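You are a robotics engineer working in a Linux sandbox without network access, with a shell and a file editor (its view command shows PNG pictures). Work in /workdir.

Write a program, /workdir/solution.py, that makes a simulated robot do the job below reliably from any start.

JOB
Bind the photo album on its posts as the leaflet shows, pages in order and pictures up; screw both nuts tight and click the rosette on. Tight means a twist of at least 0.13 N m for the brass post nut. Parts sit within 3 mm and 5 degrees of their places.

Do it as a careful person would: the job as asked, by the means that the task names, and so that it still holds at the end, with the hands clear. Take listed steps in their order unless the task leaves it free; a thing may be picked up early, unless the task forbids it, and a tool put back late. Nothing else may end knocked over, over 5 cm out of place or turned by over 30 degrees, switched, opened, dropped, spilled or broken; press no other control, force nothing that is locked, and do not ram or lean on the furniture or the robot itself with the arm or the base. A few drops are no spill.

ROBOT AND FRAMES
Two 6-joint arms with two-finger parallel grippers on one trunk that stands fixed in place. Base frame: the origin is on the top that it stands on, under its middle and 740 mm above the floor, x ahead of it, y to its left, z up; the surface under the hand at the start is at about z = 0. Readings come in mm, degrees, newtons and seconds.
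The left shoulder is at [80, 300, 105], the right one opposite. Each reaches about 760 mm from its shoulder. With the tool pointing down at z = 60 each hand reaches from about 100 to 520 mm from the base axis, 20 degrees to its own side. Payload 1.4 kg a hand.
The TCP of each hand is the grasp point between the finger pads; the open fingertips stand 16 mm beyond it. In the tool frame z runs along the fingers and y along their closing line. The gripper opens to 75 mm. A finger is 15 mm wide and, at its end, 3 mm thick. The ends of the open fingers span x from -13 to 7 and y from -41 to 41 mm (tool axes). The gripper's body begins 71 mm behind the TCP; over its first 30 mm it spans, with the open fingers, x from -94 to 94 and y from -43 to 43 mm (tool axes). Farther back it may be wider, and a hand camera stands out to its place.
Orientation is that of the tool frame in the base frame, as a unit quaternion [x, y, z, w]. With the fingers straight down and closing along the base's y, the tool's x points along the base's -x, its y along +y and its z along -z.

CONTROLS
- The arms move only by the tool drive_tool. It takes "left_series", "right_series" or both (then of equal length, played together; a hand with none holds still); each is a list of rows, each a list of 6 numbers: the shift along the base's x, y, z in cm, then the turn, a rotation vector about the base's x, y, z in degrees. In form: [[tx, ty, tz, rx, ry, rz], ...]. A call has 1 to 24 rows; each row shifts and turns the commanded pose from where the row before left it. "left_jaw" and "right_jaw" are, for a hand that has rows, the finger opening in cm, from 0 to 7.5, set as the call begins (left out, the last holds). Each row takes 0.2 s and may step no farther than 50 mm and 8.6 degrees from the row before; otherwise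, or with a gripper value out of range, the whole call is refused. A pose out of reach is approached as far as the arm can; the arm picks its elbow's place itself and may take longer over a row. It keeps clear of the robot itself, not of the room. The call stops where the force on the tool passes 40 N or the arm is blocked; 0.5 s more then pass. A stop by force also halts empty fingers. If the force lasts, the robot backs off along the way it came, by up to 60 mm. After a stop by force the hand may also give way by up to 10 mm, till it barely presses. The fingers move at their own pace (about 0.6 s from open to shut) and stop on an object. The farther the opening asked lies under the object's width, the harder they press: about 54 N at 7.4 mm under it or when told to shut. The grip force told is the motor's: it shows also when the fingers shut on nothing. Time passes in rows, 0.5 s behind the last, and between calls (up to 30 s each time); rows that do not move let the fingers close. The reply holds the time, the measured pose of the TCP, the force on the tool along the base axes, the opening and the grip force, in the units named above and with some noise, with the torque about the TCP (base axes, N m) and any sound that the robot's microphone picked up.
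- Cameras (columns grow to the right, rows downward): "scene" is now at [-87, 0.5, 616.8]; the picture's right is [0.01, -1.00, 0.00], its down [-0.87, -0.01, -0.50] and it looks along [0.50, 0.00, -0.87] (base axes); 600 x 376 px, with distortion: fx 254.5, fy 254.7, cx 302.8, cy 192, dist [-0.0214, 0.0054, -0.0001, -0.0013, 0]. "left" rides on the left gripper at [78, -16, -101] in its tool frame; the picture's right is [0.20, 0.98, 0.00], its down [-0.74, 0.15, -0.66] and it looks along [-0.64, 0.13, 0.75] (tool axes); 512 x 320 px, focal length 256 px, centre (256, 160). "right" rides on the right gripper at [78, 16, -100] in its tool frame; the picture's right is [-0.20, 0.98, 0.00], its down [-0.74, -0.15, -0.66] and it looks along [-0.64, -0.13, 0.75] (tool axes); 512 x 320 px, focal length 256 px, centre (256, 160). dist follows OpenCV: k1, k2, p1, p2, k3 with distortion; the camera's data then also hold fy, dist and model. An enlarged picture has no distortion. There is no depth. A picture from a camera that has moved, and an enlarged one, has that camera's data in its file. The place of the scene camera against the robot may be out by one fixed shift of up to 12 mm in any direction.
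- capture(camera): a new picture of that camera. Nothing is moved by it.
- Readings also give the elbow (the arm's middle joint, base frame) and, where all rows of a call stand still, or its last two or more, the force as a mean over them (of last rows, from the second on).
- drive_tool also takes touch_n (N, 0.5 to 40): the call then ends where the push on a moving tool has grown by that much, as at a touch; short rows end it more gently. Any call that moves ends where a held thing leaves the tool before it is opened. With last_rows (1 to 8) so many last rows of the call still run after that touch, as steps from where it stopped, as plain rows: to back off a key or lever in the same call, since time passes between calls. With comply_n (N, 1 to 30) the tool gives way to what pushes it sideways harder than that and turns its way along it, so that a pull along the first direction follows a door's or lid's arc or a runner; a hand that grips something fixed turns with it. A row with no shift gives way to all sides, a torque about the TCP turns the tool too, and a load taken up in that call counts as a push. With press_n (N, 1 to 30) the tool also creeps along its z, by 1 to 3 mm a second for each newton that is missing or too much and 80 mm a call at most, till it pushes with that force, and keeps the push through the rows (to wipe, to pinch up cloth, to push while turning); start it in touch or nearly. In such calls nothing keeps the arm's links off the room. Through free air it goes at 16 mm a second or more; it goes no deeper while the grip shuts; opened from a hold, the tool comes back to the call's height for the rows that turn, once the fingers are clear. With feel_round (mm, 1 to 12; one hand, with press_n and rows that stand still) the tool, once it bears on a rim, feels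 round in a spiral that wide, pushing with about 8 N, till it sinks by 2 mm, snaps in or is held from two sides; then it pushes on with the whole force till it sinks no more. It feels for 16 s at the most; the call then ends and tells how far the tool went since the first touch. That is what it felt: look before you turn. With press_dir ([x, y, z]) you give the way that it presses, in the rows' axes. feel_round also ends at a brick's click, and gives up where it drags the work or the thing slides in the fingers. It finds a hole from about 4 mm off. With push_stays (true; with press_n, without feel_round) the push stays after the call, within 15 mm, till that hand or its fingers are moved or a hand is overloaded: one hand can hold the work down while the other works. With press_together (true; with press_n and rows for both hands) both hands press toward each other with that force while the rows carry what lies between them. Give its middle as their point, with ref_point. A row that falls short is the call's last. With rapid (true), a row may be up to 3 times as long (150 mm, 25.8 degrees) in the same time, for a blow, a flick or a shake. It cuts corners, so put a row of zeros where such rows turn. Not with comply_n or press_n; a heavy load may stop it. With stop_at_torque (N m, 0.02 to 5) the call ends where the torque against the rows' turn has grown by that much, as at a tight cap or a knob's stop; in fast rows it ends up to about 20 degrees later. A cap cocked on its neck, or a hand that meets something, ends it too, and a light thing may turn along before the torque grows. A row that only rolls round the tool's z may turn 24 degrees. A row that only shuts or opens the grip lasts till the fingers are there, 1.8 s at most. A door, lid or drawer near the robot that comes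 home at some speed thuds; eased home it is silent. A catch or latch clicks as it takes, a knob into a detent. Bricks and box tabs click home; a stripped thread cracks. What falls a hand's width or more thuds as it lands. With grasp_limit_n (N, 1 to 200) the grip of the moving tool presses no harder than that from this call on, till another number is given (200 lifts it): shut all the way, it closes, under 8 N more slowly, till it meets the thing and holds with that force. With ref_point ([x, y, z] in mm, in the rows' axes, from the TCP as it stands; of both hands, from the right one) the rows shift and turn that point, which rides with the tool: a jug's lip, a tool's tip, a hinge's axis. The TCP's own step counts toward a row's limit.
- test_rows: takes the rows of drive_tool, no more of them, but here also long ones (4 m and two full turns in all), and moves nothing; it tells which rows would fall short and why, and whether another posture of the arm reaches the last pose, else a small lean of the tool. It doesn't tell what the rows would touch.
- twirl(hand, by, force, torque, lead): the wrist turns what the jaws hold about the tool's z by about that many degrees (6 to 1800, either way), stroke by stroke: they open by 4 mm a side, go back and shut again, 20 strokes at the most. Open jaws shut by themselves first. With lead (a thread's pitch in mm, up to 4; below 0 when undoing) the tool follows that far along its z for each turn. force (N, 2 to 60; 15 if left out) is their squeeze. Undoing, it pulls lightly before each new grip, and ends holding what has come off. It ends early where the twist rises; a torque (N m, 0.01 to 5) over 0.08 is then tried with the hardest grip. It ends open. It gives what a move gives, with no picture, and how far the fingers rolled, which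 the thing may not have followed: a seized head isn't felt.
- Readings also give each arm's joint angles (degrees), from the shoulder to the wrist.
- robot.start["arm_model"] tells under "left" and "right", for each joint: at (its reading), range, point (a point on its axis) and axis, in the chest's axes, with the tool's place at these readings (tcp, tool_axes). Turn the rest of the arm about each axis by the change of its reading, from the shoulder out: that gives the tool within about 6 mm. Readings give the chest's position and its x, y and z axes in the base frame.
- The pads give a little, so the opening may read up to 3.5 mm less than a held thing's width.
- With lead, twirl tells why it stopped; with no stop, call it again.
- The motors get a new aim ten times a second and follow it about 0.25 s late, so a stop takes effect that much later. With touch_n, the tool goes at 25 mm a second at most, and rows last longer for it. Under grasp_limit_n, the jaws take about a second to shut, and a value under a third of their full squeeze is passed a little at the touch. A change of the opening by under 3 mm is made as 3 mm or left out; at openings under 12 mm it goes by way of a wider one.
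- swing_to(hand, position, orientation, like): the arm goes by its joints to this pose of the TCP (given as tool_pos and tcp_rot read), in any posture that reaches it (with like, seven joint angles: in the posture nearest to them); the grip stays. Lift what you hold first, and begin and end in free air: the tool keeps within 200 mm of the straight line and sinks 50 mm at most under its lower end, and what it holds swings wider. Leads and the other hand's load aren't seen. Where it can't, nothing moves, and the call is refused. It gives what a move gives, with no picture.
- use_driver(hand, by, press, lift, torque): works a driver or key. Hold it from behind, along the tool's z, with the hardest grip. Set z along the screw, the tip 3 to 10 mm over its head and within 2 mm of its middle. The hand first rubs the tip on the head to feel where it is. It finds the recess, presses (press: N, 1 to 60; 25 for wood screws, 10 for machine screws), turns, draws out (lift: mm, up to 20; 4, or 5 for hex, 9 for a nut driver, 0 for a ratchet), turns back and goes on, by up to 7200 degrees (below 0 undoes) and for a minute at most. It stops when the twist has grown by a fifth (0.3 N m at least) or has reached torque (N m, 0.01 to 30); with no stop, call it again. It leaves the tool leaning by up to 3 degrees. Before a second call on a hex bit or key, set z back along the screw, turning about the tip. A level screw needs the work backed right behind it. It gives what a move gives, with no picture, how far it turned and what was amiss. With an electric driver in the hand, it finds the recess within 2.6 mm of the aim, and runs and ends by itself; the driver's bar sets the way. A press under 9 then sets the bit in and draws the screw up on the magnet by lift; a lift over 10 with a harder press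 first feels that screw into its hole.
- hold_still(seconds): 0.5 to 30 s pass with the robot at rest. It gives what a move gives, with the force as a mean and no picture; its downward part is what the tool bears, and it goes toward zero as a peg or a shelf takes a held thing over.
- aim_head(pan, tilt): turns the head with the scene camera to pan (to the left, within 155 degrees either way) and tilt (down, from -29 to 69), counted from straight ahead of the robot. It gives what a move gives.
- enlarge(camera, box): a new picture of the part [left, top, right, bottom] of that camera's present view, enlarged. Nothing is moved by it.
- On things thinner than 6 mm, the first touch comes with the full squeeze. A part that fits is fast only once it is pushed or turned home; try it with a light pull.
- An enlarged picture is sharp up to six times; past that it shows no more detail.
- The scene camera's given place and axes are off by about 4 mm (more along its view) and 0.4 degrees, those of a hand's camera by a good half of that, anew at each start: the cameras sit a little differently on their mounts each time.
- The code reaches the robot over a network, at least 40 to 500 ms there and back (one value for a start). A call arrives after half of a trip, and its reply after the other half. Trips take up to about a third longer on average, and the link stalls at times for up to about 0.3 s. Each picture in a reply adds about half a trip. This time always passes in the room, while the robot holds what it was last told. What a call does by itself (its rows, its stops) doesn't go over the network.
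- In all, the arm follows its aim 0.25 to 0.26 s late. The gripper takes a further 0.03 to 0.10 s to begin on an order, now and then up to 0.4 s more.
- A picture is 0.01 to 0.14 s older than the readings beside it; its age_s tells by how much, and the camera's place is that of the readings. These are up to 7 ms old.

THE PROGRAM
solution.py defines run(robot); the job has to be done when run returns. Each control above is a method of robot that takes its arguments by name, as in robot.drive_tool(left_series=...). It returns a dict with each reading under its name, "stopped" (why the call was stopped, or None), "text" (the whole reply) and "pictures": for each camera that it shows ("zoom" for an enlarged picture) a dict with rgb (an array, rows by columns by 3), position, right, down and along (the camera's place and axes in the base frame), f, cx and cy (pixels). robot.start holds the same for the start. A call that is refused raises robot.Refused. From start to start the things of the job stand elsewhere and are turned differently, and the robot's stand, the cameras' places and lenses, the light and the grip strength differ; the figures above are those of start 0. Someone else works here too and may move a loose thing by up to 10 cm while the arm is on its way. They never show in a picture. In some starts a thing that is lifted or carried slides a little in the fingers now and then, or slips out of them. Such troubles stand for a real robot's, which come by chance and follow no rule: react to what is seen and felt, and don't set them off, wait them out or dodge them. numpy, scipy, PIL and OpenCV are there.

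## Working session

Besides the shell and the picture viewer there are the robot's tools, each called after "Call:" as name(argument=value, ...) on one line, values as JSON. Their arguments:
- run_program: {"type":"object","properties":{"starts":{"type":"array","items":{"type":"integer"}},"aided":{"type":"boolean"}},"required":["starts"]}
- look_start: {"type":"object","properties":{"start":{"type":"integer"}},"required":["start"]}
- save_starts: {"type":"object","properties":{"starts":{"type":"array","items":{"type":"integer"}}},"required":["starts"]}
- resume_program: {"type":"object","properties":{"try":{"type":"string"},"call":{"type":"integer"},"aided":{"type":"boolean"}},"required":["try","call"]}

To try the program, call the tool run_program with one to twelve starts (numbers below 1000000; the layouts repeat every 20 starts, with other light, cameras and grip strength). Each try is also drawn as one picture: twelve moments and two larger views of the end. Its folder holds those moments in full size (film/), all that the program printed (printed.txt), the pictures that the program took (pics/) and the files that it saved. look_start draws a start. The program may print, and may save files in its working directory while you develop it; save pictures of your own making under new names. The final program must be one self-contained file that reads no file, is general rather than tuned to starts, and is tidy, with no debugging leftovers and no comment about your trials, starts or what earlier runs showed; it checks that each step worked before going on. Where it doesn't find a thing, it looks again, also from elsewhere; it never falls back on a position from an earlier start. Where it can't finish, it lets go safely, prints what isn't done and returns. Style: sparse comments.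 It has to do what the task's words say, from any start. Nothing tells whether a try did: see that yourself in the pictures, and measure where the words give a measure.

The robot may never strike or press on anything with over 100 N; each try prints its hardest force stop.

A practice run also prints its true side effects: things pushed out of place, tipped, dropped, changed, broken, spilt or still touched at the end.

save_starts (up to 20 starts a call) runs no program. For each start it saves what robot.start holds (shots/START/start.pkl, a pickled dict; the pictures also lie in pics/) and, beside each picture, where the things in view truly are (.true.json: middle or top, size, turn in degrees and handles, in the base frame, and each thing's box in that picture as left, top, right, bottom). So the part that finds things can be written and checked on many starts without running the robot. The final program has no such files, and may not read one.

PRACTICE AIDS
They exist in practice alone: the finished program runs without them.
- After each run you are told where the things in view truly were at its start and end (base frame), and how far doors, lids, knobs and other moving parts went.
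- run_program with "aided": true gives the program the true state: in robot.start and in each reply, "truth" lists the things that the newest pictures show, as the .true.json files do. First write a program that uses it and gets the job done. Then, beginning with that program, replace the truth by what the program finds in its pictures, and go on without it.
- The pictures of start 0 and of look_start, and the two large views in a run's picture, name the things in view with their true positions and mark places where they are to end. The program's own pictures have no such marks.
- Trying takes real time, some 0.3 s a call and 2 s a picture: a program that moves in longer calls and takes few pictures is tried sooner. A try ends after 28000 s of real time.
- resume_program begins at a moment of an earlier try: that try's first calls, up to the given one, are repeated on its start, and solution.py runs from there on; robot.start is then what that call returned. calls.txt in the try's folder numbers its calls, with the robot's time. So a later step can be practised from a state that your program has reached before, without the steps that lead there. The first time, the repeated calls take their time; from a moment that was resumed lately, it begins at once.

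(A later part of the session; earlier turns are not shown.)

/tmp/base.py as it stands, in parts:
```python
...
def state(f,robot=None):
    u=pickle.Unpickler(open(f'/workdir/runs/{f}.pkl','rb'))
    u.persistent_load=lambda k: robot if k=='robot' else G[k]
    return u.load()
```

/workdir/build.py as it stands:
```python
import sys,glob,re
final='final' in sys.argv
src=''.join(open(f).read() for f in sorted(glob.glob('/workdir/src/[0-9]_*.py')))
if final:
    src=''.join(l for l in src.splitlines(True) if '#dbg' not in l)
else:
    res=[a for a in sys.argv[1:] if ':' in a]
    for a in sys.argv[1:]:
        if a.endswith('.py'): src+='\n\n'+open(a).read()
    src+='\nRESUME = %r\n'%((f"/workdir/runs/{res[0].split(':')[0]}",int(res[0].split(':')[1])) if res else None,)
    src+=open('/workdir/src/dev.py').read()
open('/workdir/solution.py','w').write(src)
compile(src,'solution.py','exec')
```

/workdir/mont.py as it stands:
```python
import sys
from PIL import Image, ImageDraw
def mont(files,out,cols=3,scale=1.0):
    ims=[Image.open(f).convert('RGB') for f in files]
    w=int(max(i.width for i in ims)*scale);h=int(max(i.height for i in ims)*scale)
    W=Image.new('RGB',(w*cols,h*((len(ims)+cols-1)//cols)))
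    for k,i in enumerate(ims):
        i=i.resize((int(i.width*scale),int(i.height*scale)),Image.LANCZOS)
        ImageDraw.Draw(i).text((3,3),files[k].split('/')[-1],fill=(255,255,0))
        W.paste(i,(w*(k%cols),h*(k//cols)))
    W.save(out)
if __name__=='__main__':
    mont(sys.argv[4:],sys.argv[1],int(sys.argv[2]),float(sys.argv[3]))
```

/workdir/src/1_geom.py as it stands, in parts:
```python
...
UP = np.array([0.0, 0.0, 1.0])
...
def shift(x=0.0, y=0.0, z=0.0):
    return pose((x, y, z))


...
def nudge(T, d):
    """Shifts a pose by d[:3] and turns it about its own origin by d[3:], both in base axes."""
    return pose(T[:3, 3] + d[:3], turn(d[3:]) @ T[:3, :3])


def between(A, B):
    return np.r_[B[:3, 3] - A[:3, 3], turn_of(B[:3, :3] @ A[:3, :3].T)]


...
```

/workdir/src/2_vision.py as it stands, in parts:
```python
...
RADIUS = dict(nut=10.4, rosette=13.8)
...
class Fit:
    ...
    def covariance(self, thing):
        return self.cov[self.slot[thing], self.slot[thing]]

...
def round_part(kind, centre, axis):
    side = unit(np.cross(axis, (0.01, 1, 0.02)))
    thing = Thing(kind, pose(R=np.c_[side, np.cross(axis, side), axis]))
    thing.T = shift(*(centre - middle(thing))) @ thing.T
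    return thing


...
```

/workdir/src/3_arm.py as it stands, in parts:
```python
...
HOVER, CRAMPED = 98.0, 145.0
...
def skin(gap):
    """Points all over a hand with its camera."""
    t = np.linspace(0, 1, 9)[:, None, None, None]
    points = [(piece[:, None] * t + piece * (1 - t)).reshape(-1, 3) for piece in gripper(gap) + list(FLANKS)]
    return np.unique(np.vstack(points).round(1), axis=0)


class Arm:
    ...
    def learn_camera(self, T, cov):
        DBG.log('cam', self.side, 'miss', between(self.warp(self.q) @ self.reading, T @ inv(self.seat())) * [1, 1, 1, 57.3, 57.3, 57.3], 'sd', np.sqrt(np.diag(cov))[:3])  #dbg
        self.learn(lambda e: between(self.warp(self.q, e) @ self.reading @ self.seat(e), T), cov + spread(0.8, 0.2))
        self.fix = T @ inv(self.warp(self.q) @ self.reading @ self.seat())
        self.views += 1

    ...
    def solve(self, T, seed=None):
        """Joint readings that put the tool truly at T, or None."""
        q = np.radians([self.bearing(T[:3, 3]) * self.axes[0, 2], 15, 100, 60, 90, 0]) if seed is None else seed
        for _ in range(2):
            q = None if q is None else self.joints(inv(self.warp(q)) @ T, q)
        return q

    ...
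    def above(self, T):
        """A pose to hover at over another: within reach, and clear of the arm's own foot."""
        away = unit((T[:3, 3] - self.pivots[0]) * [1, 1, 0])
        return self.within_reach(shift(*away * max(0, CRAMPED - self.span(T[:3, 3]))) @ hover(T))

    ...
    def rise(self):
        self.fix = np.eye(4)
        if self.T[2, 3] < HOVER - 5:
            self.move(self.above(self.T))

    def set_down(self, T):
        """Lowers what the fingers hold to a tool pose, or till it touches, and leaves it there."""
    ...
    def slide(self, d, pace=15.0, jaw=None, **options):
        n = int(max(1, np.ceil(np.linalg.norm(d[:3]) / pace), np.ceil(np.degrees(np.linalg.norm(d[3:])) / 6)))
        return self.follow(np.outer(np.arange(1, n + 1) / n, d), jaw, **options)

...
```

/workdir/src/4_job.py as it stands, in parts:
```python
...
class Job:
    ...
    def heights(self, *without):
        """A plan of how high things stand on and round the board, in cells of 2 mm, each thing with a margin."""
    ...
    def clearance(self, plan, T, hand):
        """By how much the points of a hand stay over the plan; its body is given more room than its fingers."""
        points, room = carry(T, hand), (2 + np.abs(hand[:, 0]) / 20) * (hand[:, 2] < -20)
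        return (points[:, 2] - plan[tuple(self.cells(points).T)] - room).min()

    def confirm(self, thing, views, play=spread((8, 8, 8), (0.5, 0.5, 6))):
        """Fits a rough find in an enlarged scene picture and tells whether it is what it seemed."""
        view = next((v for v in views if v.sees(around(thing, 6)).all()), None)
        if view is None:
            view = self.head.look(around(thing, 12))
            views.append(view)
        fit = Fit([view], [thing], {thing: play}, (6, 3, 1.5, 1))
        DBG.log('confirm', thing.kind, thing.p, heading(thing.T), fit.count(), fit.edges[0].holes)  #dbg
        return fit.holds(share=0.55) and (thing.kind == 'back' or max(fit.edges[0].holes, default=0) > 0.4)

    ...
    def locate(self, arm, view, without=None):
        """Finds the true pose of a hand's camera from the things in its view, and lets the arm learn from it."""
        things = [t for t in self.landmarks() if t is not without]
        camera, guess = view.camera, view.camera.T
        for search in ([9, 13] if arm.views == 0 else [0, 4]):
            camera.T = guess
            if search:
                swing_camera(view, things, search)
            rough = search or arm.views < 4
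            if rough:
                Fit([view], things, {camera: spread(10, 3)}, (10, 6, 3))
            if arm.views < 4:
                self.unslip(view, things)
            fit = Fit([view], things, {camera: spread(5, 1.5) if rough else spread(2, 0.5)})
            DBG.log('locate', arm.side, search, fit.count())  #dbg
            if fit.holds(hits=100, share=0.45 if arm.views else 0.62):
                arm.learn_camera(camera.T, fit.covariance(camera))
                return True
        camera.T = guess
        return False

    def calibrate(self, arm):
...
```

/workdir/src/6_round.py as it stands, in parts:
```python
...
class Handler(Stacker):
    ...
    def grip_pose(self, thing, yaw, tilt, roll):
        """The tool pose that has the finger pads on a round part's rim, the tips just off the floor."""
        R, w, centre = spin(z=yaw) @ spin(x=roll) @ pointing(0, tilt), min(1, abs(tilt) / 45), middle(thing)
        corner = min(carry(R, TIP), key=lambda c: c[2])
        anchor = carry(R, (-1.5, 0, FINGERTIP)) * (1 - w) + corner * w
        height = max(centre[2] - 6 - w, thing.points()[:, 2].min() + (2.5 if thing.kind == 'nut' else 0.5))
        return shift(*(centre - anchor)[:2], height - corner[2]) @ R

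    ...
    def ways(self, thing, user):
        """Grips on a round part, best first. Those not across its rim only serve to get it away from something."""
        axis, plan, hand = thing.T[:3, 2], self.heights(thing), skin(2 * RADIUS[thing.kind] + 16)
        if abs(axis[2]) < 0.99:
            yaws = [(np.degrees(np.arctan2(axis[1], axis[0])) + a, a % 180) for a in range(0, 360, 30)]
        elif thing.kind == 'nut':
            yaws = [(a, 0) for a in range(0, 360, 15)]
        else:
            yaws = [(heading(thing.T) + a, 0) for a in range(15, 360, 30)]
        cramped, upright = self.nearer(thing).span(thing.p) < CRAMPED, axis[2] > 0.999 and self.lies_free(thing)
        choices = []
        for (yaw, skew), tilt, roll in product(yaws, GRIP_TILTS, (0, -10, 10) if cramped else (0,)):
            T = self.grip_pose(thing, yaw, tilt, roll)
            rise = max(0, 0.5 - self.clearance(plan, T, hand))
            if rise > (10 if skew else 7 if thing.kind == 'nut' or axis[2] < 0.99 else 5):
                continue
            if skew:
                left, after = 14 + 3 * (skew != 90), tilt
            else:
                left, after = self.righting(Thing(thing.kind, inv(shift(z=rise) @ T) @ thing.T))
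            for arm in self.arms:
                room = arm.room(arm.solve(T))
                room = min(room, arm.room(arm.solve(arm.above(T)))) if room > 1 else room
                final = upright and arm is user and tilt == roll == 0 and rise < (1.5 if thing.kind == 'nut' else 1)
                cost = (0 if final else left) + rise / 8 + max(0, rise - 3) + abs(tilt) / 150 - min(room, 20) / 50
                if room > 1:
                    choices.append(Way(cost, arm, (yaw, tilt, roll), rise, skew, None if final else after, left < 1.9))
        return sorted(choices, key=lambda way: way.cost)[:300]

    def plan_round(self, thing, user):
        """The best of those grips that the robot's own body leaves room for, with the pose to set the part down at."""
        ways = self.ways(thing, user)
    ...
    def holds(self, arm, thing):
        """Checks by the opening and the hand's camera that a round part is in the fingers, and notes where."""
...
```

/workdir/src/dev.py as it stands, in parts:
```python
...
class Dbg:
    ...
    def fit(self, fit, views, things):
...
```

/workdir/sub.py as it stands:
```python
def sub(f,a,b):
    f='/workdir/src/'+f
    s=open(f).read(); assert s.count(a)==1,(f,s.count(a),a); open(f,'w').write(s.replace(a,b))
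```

```bash
cd /workdir; grep -h -E "^Trouble|^While|^Not done" runs/05[5-9]*/log.txt runs/05[5-9]*/printed.txt runs/06*/log.txt runs/06*/printed.txt 2>/dev/null | sed -E 's/(blue|yellow|pink|green|orange)/PAGE/g; s/(first|second) nut/nut/' | cut -c1-150 | sort | uniq -c | sort -rn; ls -d runs/05[5-9]* runs/06* | wc -l
```

```text
      6 Trouble with the nut: the nut cannot be gripped where it lies.
      5 Trouble with the nut: the nut part slipped out of the fingers.
      4 Trouble with the rosette: the rosette part slipped out of the fingers.
      3 Trouble with the nut: the nut does not go on.
      3 Trouble with the PAGE part: the PAGE part is not seen in the fingers.
      2 Trouble with the rosette: the rosette has not clicked on.
      2 Trouble with the nut: the nut was not got into the fingers.
      2 Trouble with the nut: the nut is not seen in the fingers.
      2 Trouble with the nut: the fingers do not find the nut on its post.
      2 Trouble with the cover part: no cover part is to be seen.
      2 Trouble with the PAGE part: the PAGE part slipped out of the fingers.
      2 Not done: the nut, the rosette.
      1 While clearing the right hand: a pose is out of reach.
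      1 Trouble with the spacer part: the spacer part sticks on the posts.
      1 Trouble with the rosette: the fingers do not find the rosette on its stud.
      1 Trouble with the nut: the album is not in sight.
      1 Trouble with the cover part: the cover part slipped out of the fingers.
      1 Trouble with the PAGE part: the PAGE part sticks on the posts.
      1 Trouble with the PAGE part: the PAGE part is askew in the fingers.
      1 Trouble with the PAGE part: a pose is out of reach.
77
```

```bash
cd /workdir; cat runs/062_start203/printed.txt | cut -c1-200; sed -n '880,945p' runs/062_start203/calls.txt | cut -c1-170; ls runs/062_start203 runs/063_start203 | head -60 | tr '\n' ' '
```

```text
Trouble with the second nut: the nut part slipped out of the fingers.
Trouble with the rosette: the rosette has not clicked on.
Trouble with the rosette: the rosette has not clicked on.
Trouble with the rosette: the fingers do not find the rosette on its stud.
The album is bound.
880 1049.5 s drive_tool
881 1049.7 s enlarge
882 1049.9 s enlarge
883 1051.5 s drive_tool
884 1051.7 s enlarge
885 1051.9 s enlarge
886 1053.3 s drive_tool
887 1053.4 s enlarge
888 1053.7 s enlarge
889 1055.0 s drive_tool
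890 1057.4 s drive_tool
891 1057.5 s enlarge
892 1058.7 s drive_tool
893 1059.8 s drive_tool
894 1061.6 s drive_tool
895 1065.8 s drive_tool
896 1067.4 s drive_tool
897 1070.0 s drive_tool
898 1071.0 s drive_tool
899 1072.1 s drive_tool
900 1073.9 s drive_tool
901 1079.0 s drive_tool
902 1080.7 s drive_tool
903 1083.2 s drive_tool
904 1084.2 s drive_tool
905 1086.3 s drive_tool
906 1090.9 s drive_tool
907 1092.5 s drive_tool
908 1092.7 s enlarge
909 1095.4 s drive_tool
910 1096.5 s drive_tool
911 1098.3 s drive_tool
912 1102.9 s drive_tool
913 1104.6 s drive_tool
914 1107.1 s drive_tool
915 1108.2 s drive_tool
916 1110.4 s drive_tool
917 1115.0 s drive_tool
918 1116.6 s drive_tool
919 1119.3 s drive_tool
920 1121.3 s drive_tool
921 1125.9 s drive_tool
922 1127.5 s drive_tool
923 1127.7 s enlarge
924 1130.4 s drive_tool
925 1131.5 s drive_tool
926 1132.5 s drive_tool
927 1134.6 s drive_tool
928 1140.0 s drive_tool
929 1142.0 s drive_tool
930 1144.6 s drive_tool
931 1145.7 s drive_tool
932 1147.5 s drive_tool
933 1152.2 s drive_tool
934 1153.4 s drive_tool
935 1155.9 s drive_tool
936 1157.0 s drive_tool
937 1158.8 s drive_tool
938 1163.8 s drive_tool
939 1165.0 s drive_tool
940 1165.2 s enlarge
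941 1167.9 s drive_tool
942 1169.0 s drive_tool
943 1171.0 s drive_tool
944 1175.9 s drive_tool
945 1177.6 s drive_tool
runs/062_start203: calls.txt film film.png pics printed.txt solution.py  runs/063_start203: calls.txt film film.png log.txt pics printed.txt rec.pkl solution.py state0.pkl state106.pkl state154.pkl state208.pkl state21.pkl state25.pkl state322.pkl state382.pkl state39.pkl state433.pkl state483.pkl state52.pkl state533.pkl state579.pkl state643.pkl state686.pkl state699.pkl state817.pkl state830.pkl state947.pkl state962.pkl 
```

```bash
cd /workdir; cat /tmp/lp.py; cat /tmp/base.py; python3 /tmp/lp.py 062_start203 800 900 | cut -c1-160 | head -50
```

```text
import sys,glob,os,json
run,a,b=sys.argv[1],int(sys.argv[2]),int(sys.argv[3])
out=[]
for f in sorted(glob.glob(f'/workdir/runs/{run}/pics/*.json'),key=lambda f:int(os.path.basename(f).split('_')[0])):
    n=int(os.path.basename(f).split('_')[0])
    if a<=n<=b and 'true' not in f:
        p=json.load(open(f))['position']
        out.append(f"{n}{os.path.basename(f).split('_')[1][0]}"+('H' if p[2]>550 else f"({p[0]:.0f},{p[1]:.0f},{p[2]:.0f})"))
print(' '.join(out))
import sys,pickle,os,shutil,json,glob
import numpy as np
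from PIL import Image
G={'__name__':'sol'};exec(compile(open('/workdir/solution.py').read(),'solution.py','exec'),G)
globals().update({k:v for k,v in G.items() if not k.startswith('__')})
def pic(f):
    p=json.load(open(f[:-3]+'json'));p['rgb']=np.array(Image.open(f).convert('RGB'));return p
def state(f,robot=None):
    u=pickle.Unpickler(open(f'/workdir/runs/{f}.pkl','rb'))
    u.persistent_load=lambda k: robot if k=='robot' else G[k]
    return u.load()
805z(310,-12,174) 812z(311,-14,175) 820z(232,-255,223) 824z(171,-32,196) 826z(173,-32,156) 832z(174,-31,201) 837r(233,-252,225) 838zH 839z(233,-252,225) 849zH 8
```

```bash
cd /workdir; python3 /tmp/lp.py 062_start203 740 1000 | fold -w 200; ls runs/062_start203/pics | wc -l
```

```text
754z(232,-255,223) 772z(232,-255,223) 792z(310,-14,175) 799z(310,-12,175) 805z(310,-12,174) 812z(311,-14,175) 820z(232,-255,223) 824z(171,-32,196) 826z(173,-32,156) 832z(174,-31,201) 837r(233,-252,225
) 838zH 839z(233,-252,225) 849zH 850zH 851zH 852zH 857z(403,184,217) 859zH 860zH 861zH 862zH 866z(351,155,218) 868z(414,127,175) 877z(360,147,220) 880l(244,324,105) 889zH 890zH 895z(246,59,83) 901z(24
6,55,129) 904r(251,-2,223) 913zH 914zH 918z(189,-88,200) 920z(186,-88,155) 926z(187,-88,200) 931r(236,-252,223) 932zH 933z(236,-252,223) 936z(371,214,194) 937z(236,-252,223) 939z(369,213,186) 940z(236
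,-252,223) 942z(370,212,181) 943z(236,-252,223) 945z(370,212,177) 946z(236,-252,223) 949z(348,60,180) 967z(236,-251,223) 982z(236,-251,223) 1000z(236,-251,223)
928
```

```bash
cd /workdir; P=runs/062_start203/pics; python3 mont.py /tmp/m203.png 3 0.8 $P/852_zoom.png $P/862_zoom.png $P/866_zoom.png $P/868_zoom.png $P/877_zoom.png $P/880_left.png $P/889_zoom.png $P/890_zoom.png $P/932_zoom.png; ls $P | grep -E "^(852|862|866|880)_"
```

```text
852_zoom.json
852_zoom.png
862_zoom.json
862_zoom.png
866_zoom.json
866_zoom.png
880_left.json
880_left.png
```

View /tmp/m203.png

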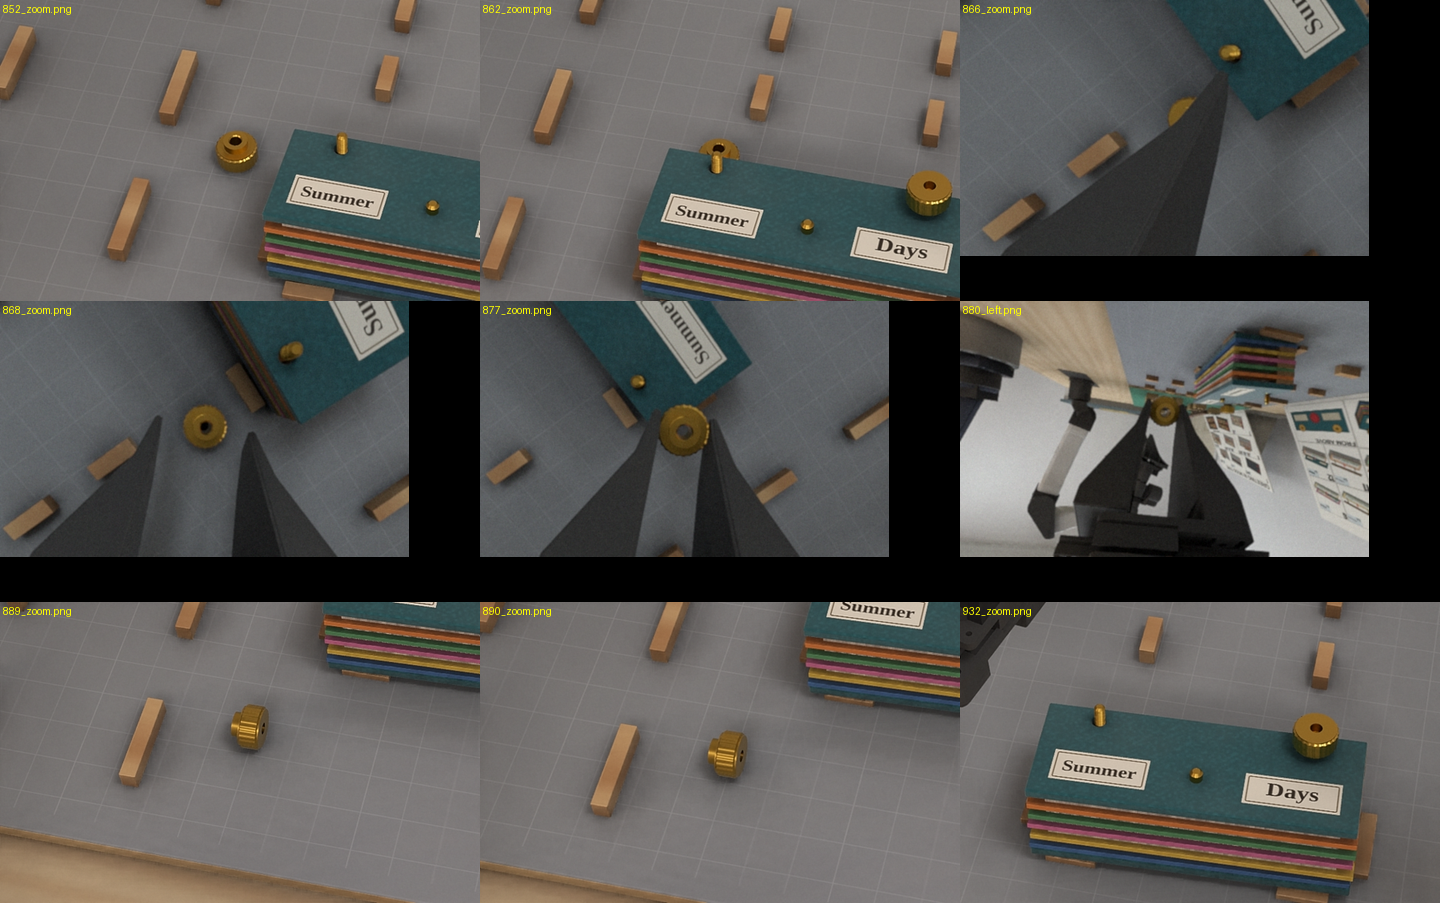

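```bash
cd /workdir; cat > /tmp/diag.py <<'E'
exec(open('/tmp/base.py').read())
import time
job=state('063_start203/state817')
print(job.done,len(job.stack),len(job.fitted),job.posts.p)
job.rounds=[t for t in job.rounds if t.kind!='nut']
for p in ((400,155),(402,140),(400,100),(400,40),(402,20),(298,100),(350,192),(350,-15)):
  for ax in (-UP,UP):
    th=round_part('nut',np.array([*p,16.0+(2.5 if ax[2]>0 else -2.5)])+(job.posts.p-(350,88,9))*[1,1,0],ax)
    t=time.time();ws=job.ways(th,job.arms[0]);t=time.time()-t
    plan,hand=job.heights(th),skin(2*RADIUS['nut']+16)
    out=[]
    for w in ws[:3]:
        T=shift(z=w.rise)@job.grip_pose(th,*w.angles);lo=shift(z=20)@T;d=between(lo,w.arm.above(T))
        out.append((w.arm.side[0],round(float(w.cost),1),tuple(int(a) for a in w.angles),int(np.hypot(*d[:2])),int(min(job.clearance(plan,nudge(lo,d*s),hand) for s in np.linspace(0,1,11)))))
    print(p,ax[2],len(ws),'%.1fs'%t,out)
E
python3 /tmp/diag.py
```

```text
16 11 1 [343.45  89.5    9.  ]
(400, 155) -1.0 11 1.0s [('l', 2.7, (0, -12, 0), 0, 21), ('l', 2.7, (15, -12, 0), 0, 21), ('l', 2.8, (15, 0, 0), 0, 22)]
(400, 155) 1.0 15 0.9s [('l', -0.2, (15, 0, 0), 0, 23), ('l', -0.2, (0, 0, 0), 0, 23), ('l', -0.1, (345, 0, 0), 0, 20)]
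(402, 140) -1.0 11 0.8s [('l', 2.7, (0, -12, 0), 0, 21), ('l', 2.7, (15, -12, 0), 0, 21), ('l', 2.8, (15, 0, 0), 0, 22)]
(402, 140) 1.0 13 1.0s [('l', -0.2, (15, 0, 0), 0, 23), ('l', -0.2, (0, 0, 0), 0, 23), ('l', -0.2, (345, 0, 0), 0, 23)]
(400, 100) -1.0 6 0.6s [('l', 2.7, (0, -12, 0), 0, 21), ('l', 2.8, (0, 0, 0), 0, 22), ('l', 3.0, (0, 12, 0), 63, -12)]
(400, 100) 1.0 9 0.8s [('l', -0.2, (0, 0, 0), 0, 23), ('l', 0.7, (0, -12, 0), 0, 22), ('l', 1.0, (0, 12, 0), 63, -11)]
(400, 40) -1.0 4 0.5s [('l', 2.7, (0, -12, 0), 0, 21), ('l', 2.9, (0, 0, 0), 7, 22), ('r', 3.0, (0, -12, 0), 7, 21)]
(400, 40) 1.0 6 0.7s [('l', 0.7, (0, -12, 0), 0, 22), ('l', 0.9, (0, 0, 0), 7, 23), ('r', 1.0, (0, -12, 0), 7, 22)]
(402, 20) -1.0 9 0.8s [('l', 2.7, (345, -12, 0), 0, 21), ('l', 2.9, (345, 0, 0), 31, -3), ('l', 2.9, (0, 0, 0), 23, 16)]
(402, 20) 1.0 10 0.9s [('l', -0.1, (345, 0, 0), 31, -2), ('l', -0.1, (0, 0, 0), 23, 16), ('l', -0.1, (15, 0, 0), 15, -1)]
(298, 100) -1.0 44 1.2s [('l', 2.2, (0, -48, 0), 0, 21), ('r', 2.2, (0, -48, 0), 0, 21), ('l', 2.2, (15, -48, 0), 0, 21)]
(298, 100) 1.0 45 1.2s [('l', 0.8, (0, -22, 0), 0, 22), ('l', 0.9, (0, -30, 0), 0, 22), ('r', 0.9, (0, -30, 0), 0, 22)]
(350, 192) -1.0 41 1.4s [('l', 2.2, (270, -48, 0), 0, 21), ('l', 2.2, (90, 30, 0), 0, 22), ('l', 2.2, (75, 30, 0), 0, 22)]
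(350, 192) 1.0 43 1.4s [('l', -0.4, (75, 0, 0), 0, 23), ('l', -0.4, (60, 0, 0), 0, 23), ('l', -0.3, (90, 0, 0), 0, 23)]
(350, -15) -1.0 48 1.6s [('r', 2.2, (90, -48, 0), 0, 21), ('r', 2.3, (75, -40, 0), 0, 21), ('r', 2.3, (90, -40, 0), 0, 21)]
(350, -15) 1.0 51 1.8s [('l', -0.1, (300, 0, 0), 23, 1), ('l', -0.1, (285, 0, 0), 15, 23), ('l', -0.1, (255, 0, 0), 0, 23)]
```

```bash
cd /workdir; cat > /tmp/ed.py <<'E'
from sub import sub
sub('6_round.py', '''                room = arm.room(arm.solve(T))
                room = min(room, arm.room(arm.solve(arm.above(T)))) if room > 1 else room
                final = upright and arm is user and tilt == roll == 0 and rise < (1.5 if thing.kind == 'nut' else 1)
                cost = (0 if final else left) + rise / 8 + max(0, rise - 3) + abs(tilt) / 150 - min(room, 20) / 50
                if room > 1:
''', '''                room = arm.room(arm.solve(T))
                if room <= 1:
                    continue
                high = arm.above(T)
                room = min(room, arm.room(arm.solve(high)))
                final = upright and arm is user and tilt == roll == 0 and rise < (1.5 if thing.kind == 'nut' else 1)
                cost = (0 if final else left) + rise / 8 + max(0, rise - 3) + abs(tilt) / 150 - min(room, 20) / 50
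                cost += self.graze(plan, shift(z=20 + rise) @ T, high, hand)
                if room > 1:
''')
sub('4_job.py', '''    def confirm(self''', '''    def graze(self, plan, low, high, hand):
        """A cost for coming near something on the straight way between two poses."""
        way = [nudge(low, between(low, high) * t) for t in (0.15, 0.3, 0.45, 0.6, 0.8)]
        return max(0, 8 - min(self.clearance(plan, T, hand) for T in way)) / 2

    def confirm(self''')
sub('4_job.py', '''                arm.learn_camera(camera.T, fit.covariance(camera))
                return True
''', '''                arm.learn_camera(camera.T, fit.covariance(camera))
                return True
            if not rough and fit.holds(hits=0, share=0.4):
                break
''')
sub('3_arm.py', '''        self.fix = np.eye(4)
        if self.T[2, 3] < HOVER - 5:
''', '''        self.fix = np.eye(4)
        if self.T[2, 3] < HOVER / 2:
            self.slide(np.r_[0, 0, 20, 0, 0, 0], pace=10)
        if self.T[2, 3] < HOVER - 5:
''')
E
python3 - < /tmp/ed.py && python3 build.py && python3 /tmp/diag.py
```

```text
16 11 1 [343.45  89.5    9.  ]
(400, 155) -1.0 11 0.6s [('l', 2.7, (0, -12, 0), 0, 21), ('l', 2.7, (15, -12, 0), 0, 21), ('l', 2.8, (15, 0, 0), 0, 22)]
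(400, 155) 1.0 15 0.9s [('l', -0.2, (15, 0, 0), 0, 23), ('l', -0.2, (0, 0, 0), 0, 23), ('l', -0.1, (345, 0, 0), 0, 20)]
(402, 140) -1.0 11 0.7s [('l', 2.7, (0, -12, 0), 0, 21), ('l', 2.7, (15, -12, 0), 0, 21), ('l', 2.8, (15, 0, 0), 0, 22)]
(402, 140) 1.0 13 0.8s [('l', -0.2, (15, 0, 0), 0, 23), ('l', -0.2, (0, 0, 0), 0, 23), ('l', -0.2, (345, 0, 0), 0, 23)]
(400, 100) -1.0 6 0.5s [('l', 2.7, (0, -12, 0), 0, 21), ('l', 2.8, (0, 0, 0), 0, 22), ('l', 5.6, (15, 0, 0), 0, 20)]
(400, 100) 1.0 9 0.7s [('l', -0.2, (0, 0, 0), 0, 23), ('l', 0.7, (0, -12, 0), 0, 22), ('l', 2.4, (15, 0, 0), 0, 20)]
(400, 40) -1.0 4 0.4s [('l', 2.7, (0, -12, 0), 0, 21), ('l', 2.9, (0, 0, 0), 7, 22), ('r', 3.0, (0, -12, 0), 7, 21)]
(400, 40) 1.0 6 0.5s [('l', 0.7, (0, -12, 0), 0, 22), ('l', 0.9, (0, 0, 0), 7, 23), ('r', 1.0, (0, -12, 0), 7, 22)]
(402, 20) -1.0 9 0.6s [('l', 2.7, (345, -12, 0), 0, 21), ('l', 2.9, (0, 0, 0), 23, 16), ('r', 3.0, (345, -12, 0), 7, 21)]
(402, 20) 1.0 10 0.6s [('l', -0.1, (0, 0, 0), 23, 16), ('l', 0.8, (345, -12, 0), 0, 22), ('l', 1.0, (0, -12, 0), 0, 20)]
(298, 100) -1.0 44 1.0s [('l', 2.2, (0, -48, 0), 0, 21), ('r', 2.2, (0, -48, 0), 0, 21), ('l', 2.2, (15, -48, 0), 0, 21)]
(298, 100) 1.0 45 0.9s [('l', 0.8, (0, -22, 0), 0, 22), ('l', 0.9, (0, -30, 0), 0, 22), ('r', 0.9, (0, -30, 0), 0, 22)]
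(350, 192) -1.0 41 1.1s [('l', 2.2, (270, -48, 0), 0, 21), ('l', 2.2, (90, 30, 0), 0, 22), ('l', 2.2, (75, 30, 0), 0, 22)]
(350, 192) 1.0 43 1.1s [('l', -0.4, (75, 0, 0), 0, 23), ('l', -0.4, (60, 0, 0), 0, 23), ('l', -0.3, (90, 0, 0), 0, 23)]
(350, -15) -1.0 48 1.4s [('r', 2.2, (90, -48, 0), 0, 21), ('r', 2.3, (75, -40, 0), 0, 21), ('r', 2.3, (90, -40, 0), 0, 21)]
(350, -15) 1.0 51 1.5s [('l', -0.1, (285, 0, 0), 15, 23), ('l', -0.1, (255, 0, 0), 0, 23), ('l', -0.1, (270, 0, 0), 7, 23)]
```

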